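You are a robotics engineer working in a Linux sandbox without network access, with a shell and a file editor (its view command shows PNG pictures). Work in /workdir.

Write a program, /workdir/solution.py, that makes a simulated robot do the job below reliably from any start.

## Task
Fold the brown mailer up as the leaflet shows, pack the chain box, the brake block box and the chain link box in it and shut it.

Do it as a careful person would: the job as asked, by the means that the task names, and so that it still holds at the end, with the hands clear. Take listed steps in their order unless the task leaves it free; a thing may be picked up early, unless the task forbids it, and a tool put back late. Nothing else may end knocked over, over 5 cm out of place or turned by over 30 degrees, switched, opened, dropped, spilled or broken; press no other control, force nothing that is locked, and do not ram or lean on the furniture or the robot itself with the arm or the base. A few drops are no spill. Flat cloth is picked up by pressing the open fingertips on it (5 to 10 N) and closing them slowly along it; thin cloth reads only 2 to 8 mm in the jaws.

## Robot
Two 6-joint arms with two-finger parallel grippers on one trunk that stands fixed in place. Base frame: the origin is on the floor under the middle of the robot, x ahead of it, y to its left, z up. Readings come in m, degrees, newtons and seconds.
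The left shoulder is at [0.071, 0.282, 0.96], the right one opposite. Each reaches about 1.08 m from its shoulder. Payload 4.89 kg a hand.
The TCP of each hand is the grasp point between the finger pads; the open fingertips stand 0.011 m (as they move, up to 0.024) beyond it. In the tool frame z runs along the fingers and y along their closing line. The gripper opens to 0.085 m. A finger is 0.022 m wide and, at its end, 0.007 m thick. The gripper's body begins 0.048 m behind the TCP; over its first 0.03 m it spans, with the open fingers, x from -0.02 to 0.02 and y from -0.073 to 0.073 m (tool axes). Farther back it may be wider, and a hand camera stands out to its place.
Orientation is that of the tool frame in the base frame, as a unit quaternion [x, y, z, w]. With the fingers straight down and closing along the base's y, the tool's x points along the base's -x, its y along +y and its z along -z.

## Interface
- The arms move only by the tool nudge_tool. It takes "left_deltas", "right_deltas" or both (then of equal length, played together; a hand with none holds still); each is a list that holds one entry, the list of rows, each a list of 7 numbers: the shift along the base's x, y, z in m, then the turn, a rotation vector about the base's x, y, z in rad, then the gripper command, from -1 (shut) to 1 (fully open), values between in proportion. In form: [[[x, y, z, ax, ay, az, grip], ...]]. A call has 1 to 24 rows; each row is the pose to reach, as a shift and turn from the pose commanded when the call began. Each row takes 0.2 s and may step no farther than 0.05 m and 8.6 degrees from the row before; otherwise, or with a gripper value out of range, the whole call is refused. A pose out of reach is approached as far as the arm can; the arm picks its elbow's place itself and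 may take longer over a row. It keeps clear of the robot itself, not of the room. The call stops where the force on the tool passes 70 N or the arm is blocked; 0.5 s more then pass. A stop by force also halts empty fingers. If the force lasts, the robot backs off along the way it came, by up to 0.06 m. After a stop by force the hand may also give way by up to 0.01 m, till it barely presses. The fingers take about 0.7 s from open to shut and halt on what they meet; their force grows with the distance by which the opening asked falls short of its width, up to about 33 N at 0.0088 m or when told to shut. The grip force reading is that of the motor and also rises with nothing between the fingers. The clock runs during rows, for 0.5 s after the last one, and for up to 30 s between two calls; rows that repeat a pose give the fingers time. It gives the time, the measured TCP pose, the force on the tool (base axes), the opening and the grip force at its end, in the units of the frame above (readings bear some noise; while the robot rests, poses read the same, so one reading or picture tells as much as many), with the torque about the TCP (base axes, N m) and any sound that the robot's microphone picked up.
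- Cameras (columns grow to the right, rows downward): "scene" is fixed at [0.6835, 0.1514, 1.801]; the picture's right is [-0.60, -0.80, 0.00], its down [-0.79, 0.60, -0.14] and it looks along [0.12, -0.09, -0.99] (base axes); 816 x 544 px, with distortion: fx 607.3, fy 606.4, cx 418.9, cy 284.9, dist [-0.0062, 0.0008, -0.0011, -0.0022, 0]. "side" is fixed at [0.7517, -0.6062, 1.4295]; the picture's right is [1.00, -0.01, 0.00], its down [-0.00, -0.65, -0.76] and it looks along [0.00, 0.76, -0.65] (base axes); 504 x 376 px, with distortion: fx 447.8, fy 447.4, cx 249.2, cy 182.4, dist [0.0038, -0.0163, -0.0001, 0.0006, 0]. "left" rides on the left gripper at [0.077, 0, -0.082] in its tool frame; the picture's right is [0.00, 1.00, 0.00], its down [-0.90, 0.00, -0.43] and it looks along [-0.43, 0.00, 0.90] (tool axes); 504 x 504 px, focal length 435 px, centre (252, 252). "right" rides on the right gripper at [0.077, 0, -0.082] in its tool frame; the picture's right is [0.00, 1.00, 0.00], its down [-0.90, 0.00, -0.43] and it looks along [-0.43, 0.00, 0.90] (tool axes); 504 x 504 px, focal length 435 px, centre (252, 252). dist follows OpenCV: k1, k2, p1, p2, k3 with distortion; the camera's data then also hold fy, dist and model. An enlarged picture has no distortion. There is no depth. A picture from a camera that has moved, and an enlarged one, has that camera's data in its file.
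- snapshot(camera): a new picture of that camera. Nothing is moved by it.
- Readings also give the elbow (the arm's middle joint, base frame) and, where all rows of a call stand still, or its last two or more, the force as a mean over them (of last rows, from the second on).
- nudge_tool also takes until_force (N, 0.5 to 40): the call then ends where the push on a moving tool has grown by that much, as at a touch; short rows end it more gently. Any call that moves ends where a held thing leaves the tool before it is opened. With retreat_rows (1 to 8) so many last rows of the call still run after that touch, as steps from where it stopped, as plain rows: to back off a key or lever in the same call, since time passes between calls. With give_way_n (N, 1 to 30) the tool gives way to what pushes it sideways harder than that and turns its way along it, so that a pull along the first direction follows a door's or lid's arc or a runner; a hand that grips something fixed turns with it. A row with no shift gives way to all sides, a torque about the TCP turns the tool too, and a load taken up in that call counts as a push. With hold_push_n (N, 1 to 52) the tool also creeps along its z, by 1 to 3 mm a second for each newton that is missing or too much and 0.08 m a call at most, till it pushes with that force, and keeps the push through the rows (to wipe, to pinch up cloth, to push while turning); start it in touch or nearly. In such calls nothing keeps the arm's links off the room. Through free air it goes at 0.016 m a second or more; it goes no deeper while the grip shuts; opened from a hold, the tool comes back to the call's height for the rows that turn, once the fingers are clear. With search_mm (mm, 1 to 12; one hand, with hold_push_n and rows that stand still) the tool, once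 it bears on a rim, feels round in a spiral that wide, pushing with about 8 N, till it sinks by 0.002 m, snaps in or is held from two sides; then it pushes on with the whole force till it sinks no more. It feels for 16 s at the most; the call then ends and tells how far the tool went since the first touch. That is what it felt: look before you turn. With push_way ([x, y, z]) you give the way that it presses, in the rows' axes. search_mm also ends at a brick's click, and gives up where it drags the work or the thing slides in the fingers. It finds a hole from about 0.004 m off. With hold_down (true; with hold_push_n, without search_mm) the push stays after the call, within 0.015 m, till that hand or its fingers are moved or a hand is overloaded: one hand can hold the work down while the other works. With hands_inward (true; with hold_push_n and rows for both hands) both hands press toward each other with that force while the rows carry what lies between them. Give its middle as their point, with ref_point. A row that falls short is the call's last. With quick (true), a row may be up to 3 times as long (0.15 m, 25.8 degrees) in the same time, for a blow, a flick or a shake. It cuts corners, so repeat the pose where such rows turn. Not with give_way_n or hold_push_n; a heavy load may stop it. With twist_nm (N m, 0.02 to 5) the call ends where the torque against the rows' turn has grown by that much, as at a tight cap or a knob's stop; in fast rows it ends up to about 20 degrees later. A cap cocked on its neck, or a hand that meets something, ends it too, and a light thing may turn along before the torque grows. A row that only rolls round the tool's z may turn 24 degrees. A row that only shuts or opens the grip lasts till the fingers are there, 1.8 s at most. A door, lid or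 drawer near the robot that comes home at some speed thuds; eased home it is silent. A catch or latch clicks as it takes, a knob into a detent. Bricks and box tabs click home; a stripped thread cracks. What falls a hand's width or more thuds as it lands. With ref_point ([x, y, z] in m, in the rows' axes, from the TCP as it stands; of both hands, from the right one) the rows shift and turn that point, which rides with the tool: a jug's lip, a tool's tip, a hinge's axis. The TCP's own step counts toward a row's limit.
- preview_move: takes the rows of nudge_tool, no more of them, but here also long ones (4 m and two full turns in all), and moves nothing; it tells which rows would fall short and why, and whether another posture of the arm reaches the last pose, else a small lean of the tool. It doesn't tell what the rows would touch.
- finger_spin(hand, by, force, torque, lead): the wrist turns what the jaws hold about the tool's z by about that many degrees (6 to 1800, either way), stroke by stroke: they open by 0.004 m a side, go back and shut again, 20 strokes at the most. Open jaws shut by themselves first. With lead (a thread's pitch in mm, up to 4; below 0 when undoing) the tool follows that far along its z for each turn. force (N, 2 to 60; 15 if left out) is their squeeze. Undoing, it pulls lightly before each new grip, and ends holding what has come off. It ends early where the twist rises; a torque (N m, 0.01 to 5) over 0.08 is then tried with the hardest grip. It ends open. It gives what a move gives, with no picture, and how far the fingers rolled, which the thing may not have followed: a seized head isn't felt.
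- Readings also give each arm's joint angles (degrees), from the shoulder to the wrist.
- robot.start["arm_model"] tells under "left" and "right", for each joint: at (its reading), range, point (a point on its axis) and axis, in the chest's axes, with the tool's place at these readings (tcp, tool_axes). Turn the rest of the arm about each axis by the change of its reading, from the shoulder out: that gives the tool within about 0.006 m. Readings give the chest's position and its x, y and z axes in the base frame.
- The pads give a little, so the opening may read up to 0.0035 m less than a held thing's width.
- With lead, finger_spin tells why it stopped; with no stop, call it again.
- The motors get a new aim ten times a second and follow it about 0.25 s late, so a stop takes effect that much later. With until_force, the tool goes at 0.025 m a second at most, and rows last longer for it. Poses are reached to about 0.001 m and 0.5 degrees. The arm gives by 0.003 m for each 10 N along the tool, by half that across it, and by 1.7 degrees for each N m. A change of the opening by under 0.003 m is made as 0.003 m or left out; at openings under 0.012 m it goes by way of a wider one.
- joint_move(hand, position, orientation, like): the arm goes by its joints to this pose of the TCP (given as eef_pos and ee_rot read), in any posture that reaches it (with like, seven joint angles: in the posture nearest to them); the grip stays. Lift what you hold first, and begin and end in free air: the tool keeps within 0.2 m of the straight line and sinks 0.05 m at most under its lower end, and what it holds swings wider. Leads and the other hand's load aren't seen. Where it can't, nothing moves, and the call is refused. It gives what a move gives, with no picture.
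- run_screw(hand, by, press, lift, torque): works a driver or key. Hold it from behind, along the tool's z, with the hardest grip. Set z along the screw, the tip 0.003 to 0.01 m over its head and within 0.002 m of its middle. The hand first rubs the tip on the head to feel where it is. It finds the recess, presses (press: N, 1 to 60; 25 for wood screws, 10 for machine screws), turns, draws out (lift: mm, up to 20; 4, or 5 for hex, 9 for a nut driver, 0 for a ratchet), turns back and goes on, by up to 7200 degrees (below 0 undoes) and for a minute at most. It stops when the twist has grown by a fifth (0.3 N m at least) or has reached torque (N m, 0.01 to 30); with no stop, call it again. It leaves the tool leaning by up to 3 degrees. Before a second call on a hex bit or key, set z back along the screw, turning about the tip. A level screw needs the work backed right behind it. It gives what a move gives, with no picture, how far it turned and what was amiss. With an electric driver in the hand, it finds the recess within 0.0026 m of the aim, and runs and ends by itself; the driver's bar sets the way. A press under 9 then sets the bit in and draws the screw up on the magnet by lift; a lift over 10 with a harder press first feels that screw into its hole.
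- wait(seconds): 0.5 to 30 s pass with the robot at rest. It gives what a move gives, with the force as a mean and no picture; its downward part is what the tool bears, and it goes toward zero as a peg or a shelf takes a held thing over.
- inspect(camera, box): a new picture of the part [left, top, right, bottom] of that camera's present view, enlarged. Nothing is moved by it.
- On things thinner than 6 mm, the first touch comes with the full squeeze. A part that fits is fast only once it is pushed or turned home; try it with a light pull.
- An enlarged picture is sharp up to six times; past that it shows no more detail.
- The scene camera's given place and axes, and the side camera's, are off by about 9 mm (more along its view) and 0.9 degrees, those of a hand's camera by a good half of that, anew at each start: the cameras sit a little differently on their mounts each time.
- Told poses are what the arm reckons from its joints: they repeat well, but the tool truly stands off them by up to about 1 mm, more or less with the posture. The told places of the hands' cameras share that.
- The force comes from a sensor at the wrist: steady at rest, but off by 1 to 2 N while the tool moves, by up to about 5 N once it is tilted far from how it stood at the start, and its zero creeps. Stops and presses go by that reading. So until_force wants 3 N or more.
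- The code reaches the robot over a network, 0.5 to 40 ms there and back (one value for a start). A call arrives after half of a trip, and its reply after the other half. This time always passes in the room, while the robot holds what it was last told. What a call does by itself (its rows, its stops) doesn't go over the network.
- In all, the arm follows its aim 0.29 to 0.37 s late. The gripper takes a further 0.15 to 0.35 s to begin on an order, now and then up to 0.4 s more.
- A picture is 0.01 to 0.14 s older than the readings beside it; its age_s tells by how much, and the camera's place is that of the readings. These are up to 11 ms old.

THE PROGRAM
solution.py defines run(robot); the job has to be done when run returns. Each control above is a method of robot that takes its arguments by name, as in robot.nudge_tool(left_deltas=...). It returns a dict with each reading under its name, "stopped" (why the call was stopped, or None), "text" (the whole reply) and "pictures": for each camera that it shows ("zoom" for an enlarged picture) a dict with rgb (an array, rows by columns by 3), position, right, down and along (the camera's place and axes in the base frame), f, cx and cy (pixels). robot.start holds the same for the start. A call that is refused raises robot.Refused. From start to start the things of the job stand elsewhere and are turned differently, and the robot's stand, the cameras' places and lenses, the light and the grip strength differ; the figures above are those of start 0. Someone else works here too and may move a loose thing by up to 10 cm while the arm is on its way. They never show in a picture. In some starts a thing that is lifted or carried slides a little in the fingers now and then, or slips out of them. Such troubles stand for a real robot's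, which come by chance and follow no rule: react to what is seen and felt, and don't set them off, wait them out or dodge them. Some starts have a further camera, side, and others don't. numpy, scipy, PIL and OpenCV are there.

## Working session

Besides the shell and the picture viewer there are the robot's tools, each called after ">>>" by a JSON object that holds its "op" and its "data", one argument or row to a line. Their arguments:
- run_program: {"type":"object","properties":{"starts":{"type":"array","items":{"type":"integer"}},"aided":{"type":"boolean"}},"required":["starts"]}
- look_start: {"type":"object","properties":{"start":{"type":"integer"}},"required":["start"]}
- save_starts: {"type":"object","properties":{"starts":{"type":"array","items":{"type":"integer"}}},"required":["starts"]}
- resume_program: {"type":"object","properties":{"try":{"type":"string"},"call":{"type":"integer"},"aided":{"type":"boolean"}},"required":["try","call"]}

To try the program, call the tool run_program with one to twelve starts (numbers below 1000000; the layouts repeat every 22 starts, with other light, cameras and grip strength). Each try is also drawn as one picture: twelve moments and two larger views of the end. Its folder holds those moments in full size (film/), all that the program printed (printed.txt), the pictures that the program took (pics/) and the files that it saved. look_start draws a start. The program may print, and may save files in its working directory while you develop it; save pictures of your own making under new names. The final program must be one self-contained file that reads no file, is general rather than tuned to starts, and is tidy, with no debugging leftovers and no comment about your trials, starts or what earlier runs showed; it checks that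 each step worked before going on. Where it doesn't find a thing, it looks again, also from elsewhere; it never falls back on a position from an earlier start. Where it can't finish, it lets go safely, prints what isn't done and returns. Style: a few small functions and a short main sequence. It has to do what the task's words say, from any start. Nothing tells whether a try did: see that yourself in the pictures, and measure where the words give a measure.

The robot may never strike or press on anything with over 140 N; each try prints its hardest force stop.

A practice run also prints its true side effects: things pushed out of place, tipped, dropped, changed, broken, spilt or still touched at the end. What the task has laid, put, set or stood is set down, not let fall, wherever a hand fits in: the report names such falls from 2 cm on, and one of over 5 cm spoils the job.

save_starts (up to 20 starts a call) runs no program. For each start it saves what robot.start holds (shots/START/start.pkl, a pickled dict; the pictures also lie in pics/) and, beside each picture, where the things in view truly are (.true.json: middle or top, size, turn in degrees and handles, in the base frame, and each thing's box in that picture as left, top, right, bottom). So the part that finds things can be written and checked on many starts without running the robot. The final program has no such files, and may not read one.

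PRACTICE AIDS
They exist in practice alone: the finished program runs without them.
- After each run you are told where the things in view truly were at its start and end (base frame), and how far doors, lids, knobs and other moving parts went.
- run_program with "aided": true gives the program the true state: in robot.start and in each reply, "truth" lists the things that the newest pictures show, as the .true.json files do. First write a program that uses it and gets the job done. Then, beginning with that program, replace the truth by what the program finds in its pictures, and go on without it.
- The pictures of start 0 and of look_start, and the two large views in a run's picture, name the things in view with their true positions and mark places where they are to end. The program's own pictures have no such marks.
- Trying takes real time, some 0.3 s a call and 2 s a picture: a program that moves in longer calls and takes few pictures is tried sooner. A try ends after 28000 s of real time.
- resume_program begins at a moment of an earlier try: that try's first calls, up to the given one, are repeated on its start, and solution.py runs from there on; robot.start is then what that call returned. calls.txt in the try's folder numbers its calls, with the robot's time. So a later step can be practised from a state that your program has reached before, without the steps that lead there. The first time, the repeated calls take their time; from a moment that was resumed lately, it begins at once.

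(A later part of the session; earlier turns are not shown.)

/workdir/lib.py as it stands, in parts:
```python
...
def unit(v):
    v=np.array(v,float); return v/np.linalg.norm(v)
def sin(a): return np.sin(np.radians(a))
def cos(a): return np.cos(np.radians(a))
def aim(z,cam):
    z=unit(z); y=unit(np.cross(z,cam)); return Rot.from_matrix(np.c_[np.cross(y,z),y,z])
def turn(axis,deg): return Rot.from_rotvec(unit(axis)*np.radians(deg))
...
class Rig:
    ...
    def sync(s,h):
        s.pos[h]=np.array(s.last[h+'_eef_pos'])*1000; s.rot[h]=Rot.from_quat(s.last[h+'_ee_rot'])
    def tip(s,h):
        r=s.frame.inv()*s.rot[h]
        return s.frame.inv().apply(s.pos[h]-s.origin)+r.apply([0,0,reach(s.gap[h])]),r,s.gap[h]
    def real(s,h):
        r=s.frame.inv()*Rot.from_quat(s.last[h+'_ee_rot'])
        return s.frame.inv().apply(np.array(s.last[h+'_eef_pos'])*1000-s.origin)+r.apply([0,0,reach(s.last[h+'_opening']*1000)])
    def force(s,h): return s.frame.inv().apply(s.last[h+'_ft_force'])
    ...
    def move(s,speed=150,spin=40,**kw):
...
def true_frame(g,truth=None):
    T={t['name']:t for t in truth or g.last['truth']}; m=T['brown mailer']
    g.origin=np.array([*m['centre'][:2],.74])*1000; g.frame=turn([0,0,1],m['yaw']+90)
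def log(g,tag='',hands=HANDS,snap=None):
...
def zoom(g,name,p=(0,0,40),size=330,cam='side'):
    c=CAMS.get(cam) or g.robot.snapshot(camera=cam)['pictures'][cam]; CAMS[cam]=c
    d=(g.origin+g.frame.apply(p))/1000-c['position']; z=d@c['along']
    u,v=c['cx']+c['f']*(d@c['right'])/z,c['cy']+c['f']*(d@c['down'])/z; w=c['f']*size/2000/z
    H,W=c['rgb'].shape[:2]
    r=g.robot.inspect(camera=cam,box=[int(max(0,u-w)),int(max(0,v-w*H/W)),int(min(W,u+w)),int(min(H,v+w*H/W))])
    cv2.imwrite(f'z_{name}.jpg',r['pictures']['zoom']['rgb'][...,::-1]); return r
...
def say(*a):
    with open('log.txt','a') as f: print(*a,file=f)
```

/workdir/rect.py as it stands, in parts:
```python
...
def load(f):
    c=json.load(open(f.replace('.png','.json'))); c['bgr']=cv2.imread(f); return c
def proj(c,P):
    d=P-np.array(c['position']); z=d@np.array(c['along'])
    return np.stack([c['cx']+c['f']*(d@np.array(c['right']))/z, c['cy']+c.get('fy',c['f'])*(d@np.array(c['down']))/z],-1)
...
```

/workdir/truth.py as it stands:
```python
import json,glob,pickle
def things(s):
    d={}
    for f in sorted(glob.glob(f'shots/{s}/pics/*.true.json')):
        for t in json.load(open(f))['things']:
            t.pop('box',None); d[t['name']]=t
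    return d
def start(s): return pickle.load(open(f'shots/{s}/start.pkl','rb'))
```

```bash
cd /workdir && ./L
```

```text
== /workdir/runs/011_start12
start t=0 M0,0,1y0t0
hold t=10 L(-146.9,30.3,4.6) F(-0.1,0.3,-0.1) o0.0 R(38.2,-9.1,5.0) F(-2.6,-1.8,40.2) o0.0 M1,1,1y0t0
  edge t=14 L(-140.4,30.1,0.1) F(-7.7,1.3,2.3) o0.0 M0,0,1y0t0
A10 t=16 L(-139.4,30.6,10.4) F(-12.6,1.8,-1.2) o0.0 M0,0,1y0t0 fw=8
rel t=17 L(-152.8,30.4,15.2) F(-0.1,-0.2,-0.6) o0.0 M0,0,1y0t0
  edge t=21 L(-140.3,29.8,0.2) F(-7.1,1.5,2.1) o0.0 M0,0,1y0t0
A20 t=24 L(-136.4,30.1,22.0) F(-14.9,2.1,0.0) o0.0 M0,0,1y0t0 fw=17
rel t=25 L(-153.0,29.8,15.2) F(0.0,-0.1,-0.6) o0.0 M0,0,1y0t0 fw=1
  edge t=29 L(-139.6,29.9,0.0) F(-6.8,0.7,-0.4) o0.0 M0,0,1y0t0 fw=1
A30 t=32 L(-130.5,30.2,34.8) F(-13.9,1.1,2.9) o0.0 M1,0,1y0t0 fw=30
rel t=33 L(-151.9,29.8,15.4) F(-0.3,0.0,-0.6) o0.0 M1,0,1y0t0 fw=9
x-130 t=37 L(-137.1,30.7,6.1) F(-20.0,3.4,2.3) o0.0 M1,-1,1y-1t0 fw=12
x-110 t=38 L(-120.9,32.9,17.9) F(-34.3,10.0,9.8) o0.0 M13,-3,1y-3t0 fw=21
x-90 t=40 L(-92.3,30.1,28.1) F(-8.7,1.6,4.2) o0.0 M23,-5,1y-5t0 fw=47
x-69 t=41 L(-69.7,29.5,35.7) F(-3.9,-0.9,1.3) o0.0 M23,-5,1y-5t0 fw=68
x-140 t=44 L(-139.9,30.4,1.6) F(-0.4,0.1,-0.1) o0.0 M22,-4,1y-5t0 fw=32
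x-50 t=46 L(-50.9,29.7,35.5) F(-2.9,-1.7,0.9) o0.0 M22,-4,1y-5t0 fw=85
x-120 t=49 L(-120.1,30.1,11.5) F(-0.5,0.2,-0.4) o0.0 M22,-4,1y-5t0 fw=42
x-30 t=52 L(-31.9,29.9,34.0) F(-5.3,-0.6,-0.1) o0.0 M22,-4,1y-5t0 fw=111
x-110 t=54 L(-110.2,30.1,16.6) F(0.2,0.1,-0.4) o0.0 M22,-4,1y-5t0 fw=56
w t=65 L(-110.4,30.2,16.5) F(0.2,0.1,-0.4) o0.0 R(42.1,-14.9,5.1) F(10.8,-7.8,40.9) o0.0 M21,-4,1y-5t0 fw=56
x-10 t=68 L(-11.1,30.4,35.2) F(-5.9,0.2,0.8) o0.0 M21,-4,1y-5t0 fw=136 lfe=-2 rfe=-2
x-100 t=70 L(-100.3,30.1,35.3) F(0.2,0.2,-0.2) o0.0 M21,-4,1y-5t0 fw=69 lfe=-1 rfe=-1
x-10 t=73 L(-11.5,30.0,34.7) F(-5.8,-0.4,0.8) o0.0 M21,-4,1y-5t0 fw=136 lfe=-2 rfe=-2
x-10 t=75 L(-5.8,29.9,24.2) F(-0.8,-0.3,25.8) o0.0 M21,-4,1y-5t0 fw=150 lfe=-36 rfe=-36
x-10 t=76 L(-10.5,30.4,35.5) F(-2.3,0.0,0.1) o0.0 M21,-4,1y-5t0 fw=136 lfe=-19 rfe=-19
x-100 t=79 L(-99.8,30.1,34.8) F(-0.1,0.1,-0.4) o0.0 M21,-3,1y-5t0 fw=81 lfe=-19 rfe=-19
w t=90 L(-99.8,30.1,34.8) F(0.1,0.2,-0.5) o0.0 R(41.6,-14.3,5.0) F(9.8,-6.9,40.8) o0.0 M21,-3,1y-5t0 fw=81 lfe=-19 rfe=-19
```

```bash
cd /workdir
cat > ops.py <<'E'
DOWN=aim([0,0,-1],[-1,0,0])
SIDE={'left':1,'right':-1}
OTHER={'left':'right','right':'left'}
def V(*a): return np.array(a,float)
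def leaning(hand,side,ahead=0):
    "tool pointing down, toward the other hand by side and away from the robot by ahead degrees"
    return turn([0,1,0],-ahead)*turn([1,0,0],-SIDE[hand]*side)*DOWN
def go(g,h,*w,**kw): return g.move(**{h:list(w)},**kw)
def hold(g,h,xy,R,force=30):
    go(g,h,((*xy,45),R,0),((*xy,13),))
    go(g,h,*[(None,)]*7,hold_push_n=force,push_way=[0,0,-1],hold_down=True)
    f=g.force(h)*[.3,.3,0]
    go(g,h,*[(g.tip(h)[0]+f,)]*3,hold_push_n=force,push_way=[0,0,-1],hold_down=True)
def release(g,h,up=30):
    go(g,h,(g.tip(h)[0]+[0,0,up],)); g.sync(h)
def lift_edge(g,h,edge,way,hinge,axis,angle,R,bite=2.5,force=6,off=(0,0,0)):
    way=unit([*way,0]); p=V(*edge,0)-way*16+off
    go(g,h,(p+[0,0,40],R,0),(p+[0,0,5],))
    go(g,h,(p-[0,0,4],),until_force=3,speed=10); log(g,'down',h)
    p[2]=g.real(h)[2]+.4
    go(g,h,(p+way*2,))
    go(g,h,*[(None,)]*6,hold_push_n=force,push_way=list(g.frame.apply(way))); log(g,'edge',h); g.sync(h)
    p=g.tip(h)[0]; c=V(*edge,0)-hinge
    return lambda a: (p-c+turn(axis,a).apply(c+way*bite*min(1,a/6)),)
def ear(g,h,e,wall):
    "e=-1 front, +1 back"
    s=SIDE[h]; up=V(e*cos(wall),0,sin(wall)); n=V(-e*sin(wall),0,cos(wall)); o=V(e*56.5,0,1.5)+up*24
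    P=lambda y,d:(o+V(0,s*y,0)+n*d,)
    R=leaning(h,50,5*e)
    go(g,h,(P(160,-17)[0]+[0,0,10],R,0),P(150,-17),P(124,-17)); log(g,'ear0',h)
    go(g,h,P(122,0),P(117,15),P(108,28),P(95,34),speed=80); log(g,'ear1',h)
    go(g,h,P(80,32),P(68,26),P(55,21),speed=60); log(g,'ear2',h)
    go(g,h,P(80,40),P(110,60),P(160,60)); log(g,'ear3',h)
E
cat > mk.sh <<'E'
cat lib.py ops.py ${1:-exp.py} > solution.py
E
cat > exp.py <<'E'
def run(robot):
    g=Rig(robot); true_frame(g); log(g,'start')
    go(g,'left',((0,0,40),DOWN,85),((0,0,8),))
    go(g,'left',*[(None,)]*6,hold_push_n=12); log(g,'press'); g.sync('left')
    p=g.tip('left')[0]
    go(g,'left',(p+[-25,0,0],turn([0,0,1],8)*DOWN),hold_push_n=12,speed=40); log(g,'drag')
    go(g,'left',(p+[-52,0,0],DOWN),hold_push_n=12,speed=40); log(g,'drag')
    release(g,'left'); true_frame(g)
    g.move(left=((150,110,80),DOWN,0),right=((-48,-20,80),aim([1,.35,-1.1],[-1,0,0]),0))
    hold(g,'right',(-42,0),aim([1,.35,-1.1],[-1,0,0])); log(g,'hold'); true_frame(g)
    way=unit([-.94,-.343,0]); R=turn(way,26)*aim([0,0,-1],way); say(R.apply([0,0,1]))
    arc=lift_edge(g,'left',(225.5,100),way[:2],V(56.5,0,1.5),[0,-1,0],40,R,off=R.apply([0,5.3,0])*[-1,-1,0]*np.sign(-R.apply([0,1,0])[2])+[0,0,1.6])
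    for A in ((1,2,3,5),(7,10,12),(15,18,20),(23,26,30),(33,36,40)):
        go(g,'left',*[arc(a) for a in A]); log(g,f'A{A[-1]}','left')
    zoom(g,'a',(100,0,60),450)
    go(g,'left',(g.tip('left')[0]+[10,10,10],),(g.tip('left')[0]+[10,80,10],)); log(g,'rel',snap='scene')
E
sh mk.sh
```

```text
(no output)
```

>>> {"op": "run_program", "data": {
  "starts": [12],
  "aided": true
}}

```text
start 12: the program ran to its end; ended at 34 s after 22 calls; force stops 0; side effects: mailer is still touched; picture: runs/012_start12/film.png
truly, at the start (base frame, m): brown mailer middle [0.752, 0.211, 0.741], turned -90.0 degrees; chain box middle [0.687, -0.18, 0.758], turned 104.0 degrees; brown mailer inside top [0.756, 0.211, 0.743], turned -90.0 degrees; brake block box middle [0.772, -0.157, 0.758], turned 99.0 degrees; chain link box middle [0.857, -0.148, 0.757], turned 106.0 degrees; brown mailer left front ear middle [0.661, 0.326, 0.741], turned to -0.0 degrees (shut 90.0, open 0.0); brown mailer front wall middle [0.66, 0.211, 0.741], turned to 0.0 degrees (shut 90.0, open 0.0); brown mailer left outer wall middle [0.752, 0.341, 0.741], turned to -0.0 degrees (shut 90.0, open 0.0); brown mailer left wall top middle [0.752, 0.381, 0.741], turned to 0.0 degrees (shut 90.0, open 0.0); order board middle [0.773, -0.162, 0.744], turned 102.0 degrees; brown mailer left inner wall middle [0.752, 0.42, 0.741], turned to 0.0 degrees (shut 90.0, open 0.0); brown mailer right front ear middle [0.661, 0.096, 0.741], turned to -0.0 degrees (shut 90.0, open 0.0); brown mailer left back ear middle [0.844, 0.327, 0.741], turned to 0.0 degrees (shut 90.0, open 0.0); brown mailer back wall middle [0.846, 0.212, 0.741], turned to -0.0 degrees (shut 90.0, open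 0.0); brown mailer right outer wall middle [0.753, 0.081, 0.741], turned to -0.0 degrees (shut 90.0, open 0.0); brown mailer right inner wall middle [0.753, 0.002, 0.741], turned to 0.0 degrees (shut 90.0, open 0.0)
truly, at the end (base frame, m): brown mailer middle [0.706, 0.211, 0.742], turned -91.0 degrees; chain box middle [0.687, -0.18, 0.758], turned 104.0 degrees; brown mailer inside top [0.71, 0.211, 0.743], turned -91.0 degrees; brake block box middle [0.772, -0.157, 0.758], turned 99.0 degrees; chain link box middle [0.857, -0.148, 0.757], turned 106.0 degrees; brown mailer front wall middle [0.614, 0.212, 0.742], turned to 0.2 degrees (shut 90.0, open 0.0); brown mailer right front ear middle [0.613, 0.097, 0.742], turned to 0.0 degrees (shut 90.0, open 0.0); brown mailer left front ear middle [0.617, 0.328, 0.742], turned to 0.0 degrees (shut 90.0, open 0.0); brown mailer right outer wall middle [0.704, 0.081, 0.742], turned to 0.0 degrees (shut 90.0, open 0.0); brown mailer left outer wall middle [0.709, 0.341, 0.742], turned to 0.0 degrees (shut 90.0, open 0.0); brown mailer back wall middle [0.799, 0.209, 0.741], turned to -0.0 degrees (shut 90.0, open 0.0); brown mailer left lid wing middle [0.892, 0.317, 0.742], turned to 0.3 degrees (shut 90.0, open 0.0); brown mailer right wall top middle [0.703, 0.041, 0.742], turned to -0.0 degrees (shut 90.0, open 0.0); brown mailer left wall top middle [0.709, 0.381, 0.742], turned to -0.0 degrees (shut 90.0, open 0.0); brown mailer right back ear middle [0.796, 0.094, 0.742], turned to 0.0 degrees (shut 90.0, open 0.0); brown mailer left back ear middle [0.8, 0.324, 0.742], turned to 0.0 degrees (shut 90.0, open 0.0)
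truly, parts that move: brown mailer left front ear turns from 90 (shut) to 0 (open) degrees: -0 at the start, -0 to -0 on the way, 0 at the end; brown mailer front wall turns from 90 (shut) to 0 (open) degrees: 0 at the start, 0 to 0.2 on the way, 0.2 at the end; brown mailer left outer wall turns from 90 (shut) to 0 (open) degrees: -0 at the start, -0 to -0 on the way, 0 at the end; brown mailer left wall top turns from 90 (shut) to 0 (open) degrees: 0 at the start, 0 to 0 on the way, -0 at the end; brown mailer left inner wall turns from 90 (shut) to 0 (open) degrees: 0 at the start, 0 to 0 on the way, 0 at the end; brown mailer right front ear turns from 90 (shut) to 0 (open) degrees: -0 at the start, -0 to -0 on the way, 0 at the end; brown mailer left back ear turns from 90 (shut) to 0 (open) degrees: 0 at the start, 0 to 0 on the way, 0 at the end; brown mailer back wall turns from 90 (shut) to 0 (open) degrees: -0 at the start, -0 to 7.2 on the way, -0 at the end
```

```bash
cd /workdir && ./L
```

```text
== /workdir/runs/012_start12
start t=0 M0,0,1y0t0
press t=5 L(0.2,0.4,2.7) F(-4.3,0.9,11.0) o85.7 M0,0,1y0t0
drag t=7 L(-22.5,0.4,2.2) F(2.9,1.0,14.1) o86.4 M-19,0,1y5t0
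drag t=8 L(-49.6,0.5,1.2) F(3.7,-0.8,10.6) o87.1 M-45,0,1y-1t0
hold t=18 L(149.8,109.9,81.0) F(-0.4,-0.1,-0.3) o0.0 R(-41.9,0.6,9.7) F(-1.2,-0.2,29.1) o0.0 M0,0,1y-1t0
[ 0.2 -0.4 -0.9]
down t=22 L(242.1,100.9,1.9) F(0.7,0.6,0.2) o0.0 M0,0,1y-1t0
edge t=25 L(238.7,99.7,3.3) F(4.6,1.2,-1.2) o0.0 M0,0,1y-1t0
A5 t=26 L(237.4,99.9,18.8) F(10.4,3.0,-0.6) o0.0 M0,0,2y-1t0 llw=2 l=4 bw=3
A12 t=28 L(234.0,99.7,38.1) F(8.8,2.6,-0.5) o0.0 M0,0,2y-1t0 llw=5 l=8 bw=7
A20 t=30 L(225.4,98.4,58.1) F(0.3,0.5,-0.8) o0.0 M0,0,2y-1t0 tf=-0
A30 t=31 L(213.3,98.0,84.8) F(0.0,0.0,-1.2) o0.0 M0,0,2y-1t0 tf=-0
A40 t=33 L(196.6,98.3,108.1) F(-0.0,0.3,-0.8) o0.0 M0,0,2y-1t0 tf=-0
rel t=34 L(206.8,178.7,118.9) F(-0.1,-0.1,-1.0) o0.0 R(-42.0,0.6,9.7) F(-1.2,-0.7,30.9) o0.0 M0,0,2y-1t0
```

```bash
cd /workdir && python -c "
from rect import *
from truth import *
out=[]
for s in range(40):
    c=load(f'shots/{s}/pics/000_scene.png')
    xs=np.arange(.5,.72,.002); r=[]
    for y in (-.05,0.0,0.05,0.1):
        P=np.c_[xs,xs*0+y,xs*0+.74]; q=proj(c,P).astype(int)
        px=cv2.GaussianBlur(c['bgr'],(3,3),0)[np.clip(q[:,1],0,543),np.clip(q[:,0],0,815)].astype(float)
        w=(px[:,2]-px[:,0])/(px.sum(1)+30); r.append(xs[np.argmax(w[3:]-w[:-3])+1])
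    m=things(s)['brown mailer']
    out.append((s,round(np.median(r),3).item(),round(m['centre'][0]-np.median(r),3).item()))
print(out)
"
cat >> ops.py <<'E'
def back_wall(g):
    RH=aim([1,.35,-1.1],[-1,0,0])
    g.move(left=((150,110,80),DOWN,0),right=((-48,-20,80),RH,0))
    hold(g,'right',(-42,0),RH); log(g,'hold'); true_frame(g)
    way=unit([-.94,-.343,0]); R=turn(way,20)*aim([0,0,-1],way)
    arc=lift_edge(g,'left',(225.5,100),way[:2],V(129.6,0,1.5),[0,-1,0],40,R,bite=3,off=[1.3,-3.6,1.3])
    p=g.tip('left')[0]
    go(g,'left',*[arc(a) for a in (1.5,3,5,8,11,14,17,20,23,26,29)]); log(g,'set','left')
    go(g,'left',(p-way*8+[0,0,30],),(p-way*8+[0,0,5],)); g.sync('left')
    go(g,'left',(p-way*4,R),(p,)); log(g,'rest','left')
    c=V(169,0,8)
    def P(a):
        r=np.interp(a,[0,5,30,60,90,140],[170,166.5,165,160,150,146])
        return (p+V(r*cos(a+3)-169,0,max(0,r*sin(a+3)-9*np.interp(a,[60,100],[1,0]))),)
    for A in ((0,3,6,10),(15,20,25,30),(40,50,60),(70,80,90),(100,110,120),(130,137)):
        go(g,'left',*[P(a) for a in A]); log(g,f'A{A[-1]}')
    zoom(g,'b',(0,0,80),450)
    go(g,'left',P(120),P(100),P(80),P(62),(P(62)[0]+[0,90,0],)); log(g,'rel',snap='scene')
def front_wall(g):
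    release(g,'right')
    g.move(left=[((-50,200,150),DOWN,0),((-150,40,60),)],right=[((-20,-10,50),),((25,-20,50),leaning('right',39))])
    hold(g,'right',(25,-20),leaning('right',39)); true_frame(g); log(g,'hold')
    def P(a,r=55):
        R=leaning('left',0,np.interp(a,[40,100],[35,0]))
        return (V(-56.5-r*cos(a)-1.5*sin(a),40,1.5+r*sin(a)-1.5*cos(a))+R.apply([11,0,0]),R)
    go(g,'left',P(10,82),P(-9,82),P(-10,70)); log(g,'under')
    go(g,'left',*[P(a,np.interp(a,[0,40],[64,55])) for a in range(0,91,10)]); log(g,'90')
    go(g,'left',*[P(a) for a in (100,110,120,130,138)]); log(g,'138')
    go(g,'left',*[P(a) for a in (120,100,80,60)],P(55,95)); log(g,'rel')
E
cat > exp.py <<'E'
def run(robot):
    g=Rig(robot); true_frame(g); log(g,'start')
    back_wall(g); front_wall(g)
    go(g,'left',((-100,180,110),))
    true_frame(g)
    ear(g,'left',-1,69); ear(g,'left',1,66)
    zoom(g,'c',(0,0,60),400)
E
sh mk.sh; cat runs/012_start12/calls.txt | head -8
```

```text
[(0, 0.61, 0.171), (1, 0.644, 0.127), (2, 0.602, 0.161), (3, 0.61, 0.148), (4, 0.598, 0.111), (5, 0.604, 0.151), (6, 0.603, 0.152), (7, 0.615, 0.155), (8, 0.592, 0.178), (9, 0.598, 0.159), (10, 0.599, 0.176), (11, 0.605, 0.118), (12, 0.592, 0.16), (13, 0.611, 0.149), (14, 0.609, 0.16), (15, 0.59, 0.167), (16, 0.646, 0.146), (17, 0.606, 0.142), (18, 0.587, 0.151), (19, 0.606, 0.116), (20, 0.621, 0.135), (21, 0.6, 0.133), (22, 0.6, 0.181), (23, 0.645, 0.126), (24, 0.608, 0.155), (25, 0.602, 0.156), (26, 0.612, 0.097), (27, 0.597, 0.157), (28, 0.603, 0.152), (29, 0.589, 0.181), (30, 0.594, 0.176), (31, 0.595, 0.162), (32, 0.593, 0.182), (33, 0.599, 0.124), (34, 0.6, 0.152), (35, 0.608, 0.152), (36, 0.598, 0.172), (37, 0.608, 0.149), (38, 0.625, 0.167), (39, 0.678, 0.07)]
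1 3.1 s nudge_tool
2 5.0 s nudge_tool
3 6.6 s nudge_tool
4 8.2 s nudge_tool
5 9.1 s nudge_tool
6 13.4 s nudge_tool
7 14.9 s nudge_tool
8 17.0 s nudge_tool
```

>>> {"op": "resume_program", "data": {
  "try": "012_start12",
  "call": 5,
  "aided": true
}}

```text
start 12: the program ran to its end; ended at 80 s after 40 calls; force stops 0; side effects: mailer is still touched; picture: runs/013_start12/film.png
truly, at the start (base frame, m): brown mailer middle [0.752, 0.211, 0.741], turned -90.0 degrees; chain box middle [0.687, -0.18, 0.758], turned 104.0 degrees; brown mailer inside top [0.756, 0.211, 0.743], turned -90.0 degrees; brake block box middle [0.772, -0.157, 0.758], turned 99.0 degrees; chain link box middle [0.857, -0.148, 0.757], turned 106.0 degrees; brown mailer left front ear middle [0.661, 0.326, 0.741], turned to -0.0 degrees (shut 90.0, open 0.0); brown mailer front wall middle [0.66, 0.211, 0.741], turned to 0.0 degrees (shut 90.0, open 0.0); brown mailer left outer wall middle [0.752, 0.341, 0.741], turned to -0.0 degrees (shut 90.0, open 0.0); brown mailer left wall top middle [0.752, 0.381, 0.741], turned to 0.0 degrees (shut 90.0, open 0.0); order board middle [0.773, -0.162, 0.744], turned 102.0 degrees; brown mailer left inner wall middle [0.752, 0.42, 0.741], turned to 0.0 degrees (shut 90.0, open 0.0); brown mailer right front ear middle [0.661, 0.096, 0.741], turned to -0.0 degrees (shut 90.0, open 0.0); brown mailer left back ear middle [0.844, 0.327, 0.741], turned to 0.0 degrees (shut 90.0, open 0.0); brown mailer back wall middle [0.846, 0.212, 0.741], turned to -0.0 degrees (shut 90.0, open 0.0); brown mailer right outer wall middle [0.753, 0.081, 0.741], turned to -0.0 degrees (shut 90.0, open 0.0); brown mailer right inner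 wall middle [0.753, 0.002, 0.741], turned to 0.0 degrees (shut 90.0, open 0.0)
truly, at the end (base frame, m): brown mailer middle [0.706, 0.21, 0.741], turned -91.0 degrees; chain box middle [0.687, -0.18, 0.758], turned 104.0 degrees; brown mailer inside top [0.71, 0.21, 0.743], turned -91.0 degrees; brake block box middle [0.772, -0.157, 0.758], turned 99.0 degrees; chain link box middle [0.857, -0.148, 0.757], turned 106.0 degrees; brown mailer left wall top middle [0.709, 0.38, 0.742], turned to -0.0 degrees (shut 90.0, open 0.0); brown mailer left inner wall middle [0.709, 0.419, 0.742], turned to -0.0 degrees (shut 90.0, open 0.0); brown mailer left outer wall middle [0.708, 0.34, 0.742], turned to 0.0 degrees (shut 90.0, open 0.0); brown mailer back wall middle [0.8, 0.209, 0.741], turned to -0.0 degrees (shut 90.0, open 0.0); brown mailer right outer wall middle [0.705, 0.08, 0.742], turned to 0.0 degrees (shut 90.0, open 0.0); brown mailer right back ear middle [0.797, 0.093, 0.742], turned to 0.1 degrees (shut 90.0, open 0.0); brown mailer front wall middle [0.631, 0.211, 0.772], turned to 57.9 degrees (shut 90.0, open 0.0); brown mailer left front ear middle [0.654, 0.305, 0.784], turned to 79.2 degrees (shut 90.0, open 0.0); brown mailer left back ear middle [0.8, 0.324, 0.742], turned to 0.1 degrees (shut 90.0, open 0.0); brown mailer right front ear middle [0.629, 0.096, 0.771], turned to -1.3 degrees (shut 90.0, open 0.0); brown mailer right wall top middle [0.704, 0.04, 0.742], turned to -0.0 degrees (shut 90.0, open 0.0)
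truly, parts that move: brown mailer left front ear turns from 90 (shut) to 0 (open) degrees: -0 at the start, -1.4 to 156.7 on the way, 79.2 at the end; brown mailer front wall turns from 90 (shut) to 0 (open) degrees: 0 at the start, 0 to 135.5 on the way, 57.9 at the end; brown mailer left outer wall turns from 90 (shut) to 0 (open) degrees: -0 at the start, -0 to 0.1 on the way, 0 at the end; brown mailer left wall top turns from 90 (shut) to 0 (open) degrees: 0 at the start, 0 to 0 on the way, -0 at the end; brown mailer left inner wall turns from 90 (shut) to 0 (open) degrees: 0 at the start, 0 to 0 on the way, -0 at the end; brown mailer right front ear turns from 90 (shut) to 0 (open) degrees: -0 at the start, -1.4 to -0 on the way, -1.3 at the end; brown mailer left back ear turns from 90 (shut) to 0 (open) degrees: 0 at the start, 0 to 0.1 on the way, 0.1 at the end; brown mailer back wall turns from 90 (shut) to 0 (open) degrees: -0 at the start, -0 to 4.4 on the way, -0 at the end
```

```bash
cd /workdir && ./L
```

```text
== /workdir/runs/013_start12
start t=9 L(-6.3,-0.1,25.2) F(-0.4,0.4,-0.6) o85.3 M0,0,2y-1t0
hold t=18 L(149.5,110.1,81.2) F(-0.2,-0.0,-0.2) o0.0 R(-41.8,0.1,9.8) F(-1.3,-0.2,29.1) o0.0 M0,0,1y-1t0
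down t=22 L(241.4,101.9,1.6) F(1.0,0.2,0.6) o0.0 M0,0,1y-1t0
edge t=25 L(238.3,100.7,2.7) F(7.7,1.6,-0.9) o0.0 M0,0,2y-1t0
set t=28 L(226.9,101.5,50.6) F(12.7,4.6,2.2) o0.0 M0,0,1y-1t0 llw=9 l=20 bw=4
rest t=30 L(238.7,100.6,2.4) F(0.3,0.8,-0.8) o0.0 M0,0,2y-1t0 llw=1 l=2
A10 t=32 L(234.0,101.2,32.6) F(7.2,0.0,-0.7) o0.0 R(-42.2,0.1,9.8) F(-1.9,-0.6,28.9) o0.0 M0,0,2y-1t0 llw=3 l=11 bw=4
A30 t=34 L(208.5,100.7,83.4) F(-0.2,0.1,-0.2) o0.0 R(-42.2,0.1,9.8) F(-2.2,-0.4,29.9) o0.0 M0,0,2y-1t0 fw=1 l=6
A60 t=36 L(142.1,100.4,135.8) F(-0.1,-0.2,-0.8) o0.0 R(-42.2,0.1,9.8) F(-2.5,-1.4,30.0) o0.0 M0,0,2y-1t0 fw=1
A90 t=37 L(62.5,101.2,149.9) F(0.1,0.6,-1.4) o0.0 R(-42.2,0.1,9.8) F(-0.9,-0.3,29.5) o0.0 M0,0,2y-1t0 fw=1
A120 t=38 L(-10.4,100.8,126.0) F(0.4,0.6,-0.9) o0.0 R(-42.2,0.1,9.8) F(-1.0,-1.0,29.5) o0.0 M0,0,2y-1t0 fw=1
A137 t=39 L(-41.7,101.3,96.4) F(-0.2,0.4,-0.6) o0.0 R(-42.2,0.1,9.8) F(-0.6,-0.2,29.7) o0.0 M0,0,2y-1t0 fw=1
rel t=42 L(137.0,191.0,137.7) F(-0.3,-0.0,-0.7) o0.0 R(-42.2,0.1,9.8) F(-0.2,-0.7,29.2) o0.0 M0,0,2y-1t0 fw=1
hold t=52 L(-148.7,40.9,60.5) F(-0.3,-0.3,-0.7) o0.0 R(25.8,-19.4,5.2) F(0.9,1.6,28.4) o0.0 M0,0,1y-1t0 fw=1 l=6
under t=55 L(-133.5,40.9,-19.1) F(-2.1,1.3,-2.6) o0.0 R(25.8,-19.4,5.2) F(0.9,1.0,28.4) o0.0 M0,0,1y-1t0 fw=1 l=6
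90 t=58 L(-69.6,40.2,53.5) F(-4.0,0.5,-3.2) o0.0 R(26.8,-19.7,5.1) F(0.9,1.0,29.4) o0.0 M2,-1,1y-1t0 fw=87 l=6
138 t=60 L(-27.9,40.2,39.9) F(-4.3,-0.1,3.0) o0.0 R(26.8,-19.7,5.1) F(1.3,1.1,28.8) o0.0 M2,-1,1y-1t0 fw=136 lfe=-1 rfe=-1 l=6
rel t=62 L(-121.7,40.8,72.6) F(-1.2,0.7,-2.5) o0.0 R(26.8,-19.7,5.1) F(0.8,0.8,29.6) o0.0 M2,-1,1y-1t0 fw=68 lfe=-1 rfe=-1 l=6
ear0 t=66 L(-79.7,128.1,18.1) F(1.4,11.1,3.0) o0.0 M0,0,1y-1t0 lfe=6 fw=68 rfe=-1 l=6
ear1 t=68 L(-33.5,95.9,35.3) F(1.4,1.9,0.5) o0.0 M-1,-0,1y-1t0 lfe=87 fw=73 rfe=-1
ear2 t=70 L(-45.3,56.1,30.9) F(3.2,1.8,1.0) o0.0 M-1,-0,1y-1t0 lfe=157 fw=58 rfe=-1
ear3 t=72 L(-8.8,160.4,44.9) F(2.4,0.4,0.6) o0.0 M-1,-0,1y-1t0 lfe=79 fw=58 rfe=-1
ear0 t=74 L(82.5,124.1,15.6) F(1.5,1.2,0.0) o0.0 M-1,-0,1y-1t0 fw=58 rfe=-1
ear1 t=76 L(35.4,95.6,36.5) F(1.5,0.8,0.2) o0.0 M-1,-0,1y-1t0 lfe=79 fw=58 rfe=-1
ear2 t=78 L(47.3,55.6,31.2) F(1.6,0.9,-0.1) o0.0 M-1,-0,1y-1t0 lfe=79 fw=58 rfe=-1
ear3 t=80 L(11.9,160.5,47.1) F(2.0,0.0,0.0) o0.0 M-1,-0,1y-1t0 fw=58 lfe=79 rfe=-1
```

```bash
cd /workdir && python - <<'E'
s=open('ops.py').read()
s=s.replace("(1.5,3,5,8,11,14,17,20,23,26,29)","(1.5,3,5,8,11,14,17,20,23,26,29,32,35)")
s=s.replace("r=np.interp(a,[0,5,30,60,90,140],[170,166.5,165,160,150,146])","r=np.interp(a,[0,5,30,60,90,140],[166.5,166,165.5,162,150,146])")
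s=s.replace("((0,3,6,10),","((0,0,3,6,10),")
a=s.index("def ear("); b=s.index("def back_wall")
s=s[:a]+'''def ear(g,h,e,wall):
    "e=-1 front, +1 back"
    s=SIDE[h]
    P=lambda x,y,z=26:(V(e*x,s*y,z),)
    R=leaning(h,50)
    go(g,h,(P(104,175,40)[0],R,0),P(104,126,20)); log(g,'ear0',h)
    go(g,h,P(70,124,20),P(50,118),P(36,108),P(31,95),speed=80); log(g,'ear1',h)
    go(g,h,P(31,78),P(36,62),P(44,52),speed=60); log(g,'ear2',h)
    go(g,h,P(36,62),P(31,78),P(31,120),P(31,175,40)); log(g,'ear3',h)
'''+s[b:]
open('ops.py','w').write(s)
E
cat > exp.py <<'E'
def run(robot):
    g=Rig(robot); true_frame(g); log(g,'start')
    back_wall(g); front_wall(g)
    true_frame(g)
    go(g,'left',((-110,40,95),DOWN),((-50,40,95),),((-50,40,40),))
    for x in (-76,-50,-90,-50):
        go(g,'left',((x,40,45 if x>-85 else 40),),speed=50); log(g,f'in{x}','left')
    go(g,'left',((-50,40,95),),((-135,40,95),),((-135,40,30),))
    for x in (-69,-110,-69,0,-110):
        if x: go(g,'left',((x,40,35),),speed=50)
        else: g.last=robot.wait(seconds=15)
        log(g,f'out{x}','left')
    go(g,'left',((-110,180,110),))
    ear(g,'left',-1,69); ear(g,'left',1,66)
    zoom(g,'c',(0,0,60),400)
E
sh mk.sh
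```

```text
(no output)
```

>>> {"op": "resume_program", "data": {
  "try": "012_start12",
  "call": 5,
  "aided": true
}}

```text
start 12: the program ran to its end; ended at 115 s after 51 calls; force stops 0; side effects: mailer is still touched; picture: runs/014_start12/film.png
truly, at the start (base frame, m): brown mailer middle [0.752, 0.211, 0.741], turned -90.0 degrees; chain box middle [0.687, -0.18, 0.758], turned 104.0 degrees; brown mailer inside top [0.756, 0.211, 0.743], turned -90.0 degrees; brake block box middle [0.772, -0.157, 0.758], turned 99.0 degrees; chain link box middle [0.857, -0.148, 0.757], turned 106.0 degrees; brown mailer left front ear middle [0.661, 0.326, 0.741], turned to -0.0 degrees (shut 90.0, open 0.0); brown mailer front wall middle [0.66, 0.211, 0.741], turned to 0.0 degrees (shut 90.0, open 0.0); brown mailer left outer wall middle [0.752, 0.341, 0.741], turned to -0.0 degrees (shut 90.0, open 0.0); brown mailer left wall top middle [0.752, 0.381, 0.741], turned to 0.0 degrees (shut 90.0, open 0.0); order board middle [0.773, -0.162, 0.744], turned 102.0 degrees; brown mailer left inner wall middle [0.752, 0.42, 0.741], turned to 0.0 degrees (shut 90.0, open 0.0); brown mailer right front ear middle [0.661, 0.096, 0.741], turned to -0.0 degrees (shut 90.0, open 0.0); brown mailer left back ear middle [0.844, 0.327, 0.741], turned to 0.0 degrees (shut 90.0, open 0.0); brown mailer back wall middle [0.846, 0.212, 0.741], turned to -0.0 degrees (shut 90.0, open 0.0); brown mailer right outer wall middle [0.753, 0.081, 0.741], turned to -0.0 degrees (shut 90.0, open 0.0); brown mailer right inner wall middle [0.753, 0.002, 0.741], turned to 0.0 degrees (shut 90.0, open 0.0)
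truly, at the end (base frame, m): brown mailer middle [0.707, 0.21, 0.741], turned -91.0 degrees; chain box middle [0.687, -0.18, 0.758], turned 104.0 degrees; brown mailer inside top [0.711, 0.21, 0.743], turned -91.0 degrees; brake block box middle [0.772, -0.157, 0.758], turned 99.0 degrees; chain link box middle [0.857, -0.148, 0.757], turned 106.0 degrees; brown mailer left inner wall middle [0.711, 0.42, 0.742], turned to -0.0 degrees (shut 90.0, open 0.0); brown mailer back wall middle [0.787, 0.209, 0.769], turned to 48.9 degrees (shut 90.0, open 0.0); brown mailer left wall top middle [0.71, 0.38, 0.742], turned to -0.0 degrees (shut 90.0, open 0.0); brown mailer left outer wall middle [0.709, 0.34, 0.742], turned to 0.0 degrees (shut 90.0, open 0.0); brown mailer right back ear middle [0.784, 0.094, 0.768], turned to 0.0 degrees (shut 90.0, open 0.0); brown mailer right outer wall middle [0.704, 0.08, 0.741], turned to 0.0 degrees (shut 90.0, open 0.0); brown mailer left back ear middle [0.769, 0.303, 0.784], turned to 80.9 degrees (shut 90.0, open 0.0); brown mailer front wall middle [0.631, 0.212, 0.773], turned to 58.9 degrees (shut 90.0, open 0.0); brown mailer right front ear middle [0.629, 0.097, 0.771], turned to -1.1 degrees (shut 90.0, open 0.0); brown mailer left front ear middle [0.655, 0.305, 0.785], turned to 82.8 degrees (shut 90.0, open 0.0); brown mailer lid middle [0.838, 0.208, 0.845], turned to 12.3 degrees (shut 90.0, open 0.0)
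truly, parts that move: brown mailer left front ear turns from 90 (shut) to 0 (open) degrees: -0 at the start, -2.4 to 162.3 on the way, 82.8 at the end; brown mailer front wall turns from 90 (shut) to 0 (open) degrees: 0 at the start, 0 to 136.2 on the way, 58.9 at the end; brown mailer left outer wall turns from 90 (shut) to 0 (open) degrees: -0 at the start, -0 to 0.5 on the way, 0 at the end; brown mailer left wall top turns from 90 (shut) to 0 (open) degrees: 0 at the start, 0 to 0 on the way, -0 at the end; brown mailer left inner wall turns from 90 (shut) to 0 (open) degrees: 0 at the start, 0 to 0 on the way, -0 at the end; brown mailer right front ear turns from 90 (shut) to 0 (open) degrees: -0 at the start, -2.4 to -0 on the way, -1.1 at the end; brown mailer left back ear turns from 90 (shut) to 0 (open) degrees: 0 at the start, 0 to 158.7 on the way, 80.9 at the end; brown mailer back wall turns from 90 (shut) to 0 (open) degrees: -0 at the start, -0 to 129.6 on the way, 48.9 at the end
```

```bash
cd /workdir && ./L | sed 's/ R([^M]*M/ M/'
```

```text
== /workdir/runs/014_start12
start t=9 L(-6.3,-0.1,25.2) F(-0.4,0.4,-0.6) o85.3 M0,0,2y-1t0
hold t=18 L(149.5,110.1,81.2) F(-0.2,-0.0,-0.2) o0.0 M0,0,1y-1t0
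down t=22 L(241.4,101.9,1.6) F(1.0,0.2,0.6) o0.0 M0,0,1y-1t0
edge t=25 L(238.3,100.7,2.7) F(7.7,1.6,-0.9) o0.0 M0,0,2y-1t0
set t=28 L(220.6,101.4,58.4) F(9.4,4.6,2.3) o0.0 M0,0,1y-1t0 llw=11 l=31 bw=2
rest t=32 L(238.2,101.5,2.3) F(0.4,0.3,-0.9) o0.0 M0,0,2y-1t0 llw=1 l=7
A10 t=33 L(231.7,101.5,30.3) F(2.8,-0.1,-1.4) o0.0 M0,0,2y-1t0 llw=2 l=16 bw=4
A30 t=35 L(208.6,101.4,83.9) F(2.3,0.6,-1.2) o0.0 M0,0,4y-1t3 fw=3 llw=6 l=26 row=0 low=0 bw=14
A60 t=36 L(142.9,101.2,137.4) F(2.6,-0.3,-0.7) o0.0 M0,0,2y-1t0 fw=1 llw=8 l=30 row=0 bw=46 low=0
A90 t=37 L(61.9,101.0,150.2) F(1.0,0.3,0.4) o0.0 M0,0,2y-1t0 fw=1 llw=6 l=26 bw=79 row=0 low=0
A120 t=39 L(-11.1,100.9,126.3) F(1.9,-0.1,-0.7) o0.0 M0,0,2y-1t0 llw=5 fw=1 l=22 bw=111 row=0 low=0
A137 t=40 L(-41.9,101.1,98.3) F(3.0,0.3,5.0) o0.0 M0,0,1y-1t0 llw=26 fw=1 l=12 bw=130 tf=-7
rel t=43 L(137.6,191.3,140.5) F(0.0,0.0,-0.8) o0.0 M0,0,1y-1t0 fw=1 llw=10 bw=59
hold t=53 L(-150.1,41.8,60.2) F(-0.1,0.2,-0.1) o0.0 M0,0,1y-1t0 bw=59 fw=1 l=13
under t=56 L(-133.8,41.0,-19.6) F(-1.9,0.4,-2.7) o0.0 M0,0,1y-1t0 bw=59 fw=1 l=13
90 t=59 L(-70.0,40.7,53.9) F(-4.2,0.0,-2.5) o0.0 M1,1,1y-1t0 fw=88 bw=58 l=12
138 t=60 L(-29.0,40.5,39.4) F(-6.0,-0.7,1.8) o0.0 M1,1,1y-1t0 fw=136 bw=58 lfe=-2 rfe=-2 l=12
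rel t=63 L(-121.9,40.5,72.7) F(-1.6,0.4,-2.4) o0.0 M1,1,1y-1t0 bw=58 fw=68 lfe=-1 rfe=-1 l=12
in-76 t=66 L(-75.6,40.6,44.4) F(0.7,-0.3,-0.6) o0.0 M0,0,1y-1t0 fw=54 bw=58 lfe=-1 rfe=-1 l=12
in-50 t=68 L(-49.5,40.2,43.9) F(-0.4,0.1,-0.5) o0.0 M0,0,1y-1t0 fw=53 bw=58 lfe=-1 rfe=-1 l=12
in-90 t=69 L(-89.2,40.8,39.0) F(0.9,0.2,-0.2) o0.0 M0,0,1y-1t0 fw=39 bw=58 lfe=-1 l=12 rfe=-1
in-50 t=71 L(-50.1,40.7,43.9) F(-0.1,0.1,-0.1) o0.0 M0,0,1y-1t0 bw=58 fw=52 lfe=-1 rfe=-1 l=12
out-69 t=76 L(-68.9,40.7,35.9) F(-2.8,1.7,4.7) o0.0 M0,0,1y-1t0 fw=90 bw=58 lfe=-1 rfe=-1 l=12
out-110 t=77 L(-109.6,40.3,34.1) F(-0.2,0.3,-0.3) o0.0 M0,-1,1y-1t0 fw=68 bw=58 lfe=-1 rfe=-1 l=12
out-69 t=79 L(-68.9,40.6,35.8) F(-2.7,1.1,4.3) o0.0 M0,-1,1y-1t0 fw=90 bw=58 lfe=-1 rfe=-1 l=12
out0 t=94 L(-68.9,40.6,35.8) F(-2.7,0.7,3.9) o0.0 M0,-1,1y-1t0 fw=90 bw=58 lfe=-1 rfe=-1 l=12
out-110 t=96 L(-109.8,40.4,33.9) F(-0.0,0.6,-0.4) o0.0 M0,-1,1y-1t0 fw=68 bw=58 lfe=-1 rfe=-1 l=12
ear0 t=101 L(-103.7,126.6,19.3) F(2.1,1.0,0.7) o0.0 M0,-1,1y-1t0 lfe=-1 bw=58 fw=68 rfe=-1 l=12
ear1 t=103 L(-30.8,95.9,25.4) F(1.3,1.7,0.9) o0.0 M0,-1,1y-1t0 lfe=87 bw=58 fw=79 rfe=-1 l=12
ear2 t=105 L(-43.5,52.9,25.1) F(2.8,1.2,1.1) o0.0 M0,-1,1y-1t0 lfe=162 bw=58 fw=59 rfe=-1 l=12
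ear3 t=107 L(-31.3,176.1,39.4) F(1.7,0.6,0.0) o0.0 M0,-1,1y-1t0 bw=58 lfe=83 fw=59 rfe=-1 l=12
ear0 t=109 L(103.8,126.0,19.2) F(1.6,1.2,0.3) o0.0 M0,-1,1y-1t0 bw=58 llw=10 fw=59 rfe=-1 l=12
ear1 t=111 L(31.2,95.9,25.0) F(2.6,1.7,0.0) o0.0 M0,-1,1y-1t0 lbe=87 bw=72 lfe=83 llw=10 fw=59 l=12
ear2 t=113 L(43.7,52.9,25.1) F(1.2,1.3,0.6) o0.0 M0,-1,1y-1t0 lbe=159 bw=49 lfe=83 fw=59 llw=10 rfe=-1 l=12
ear3 t=115 L(31.4,175.8,39.1) F(2.0,0.3,0.0) o0.0 M0,-1,1y-1t0 bw=49 lbe=81 fw=59 rfe=-1 lfe=83 l=12
```

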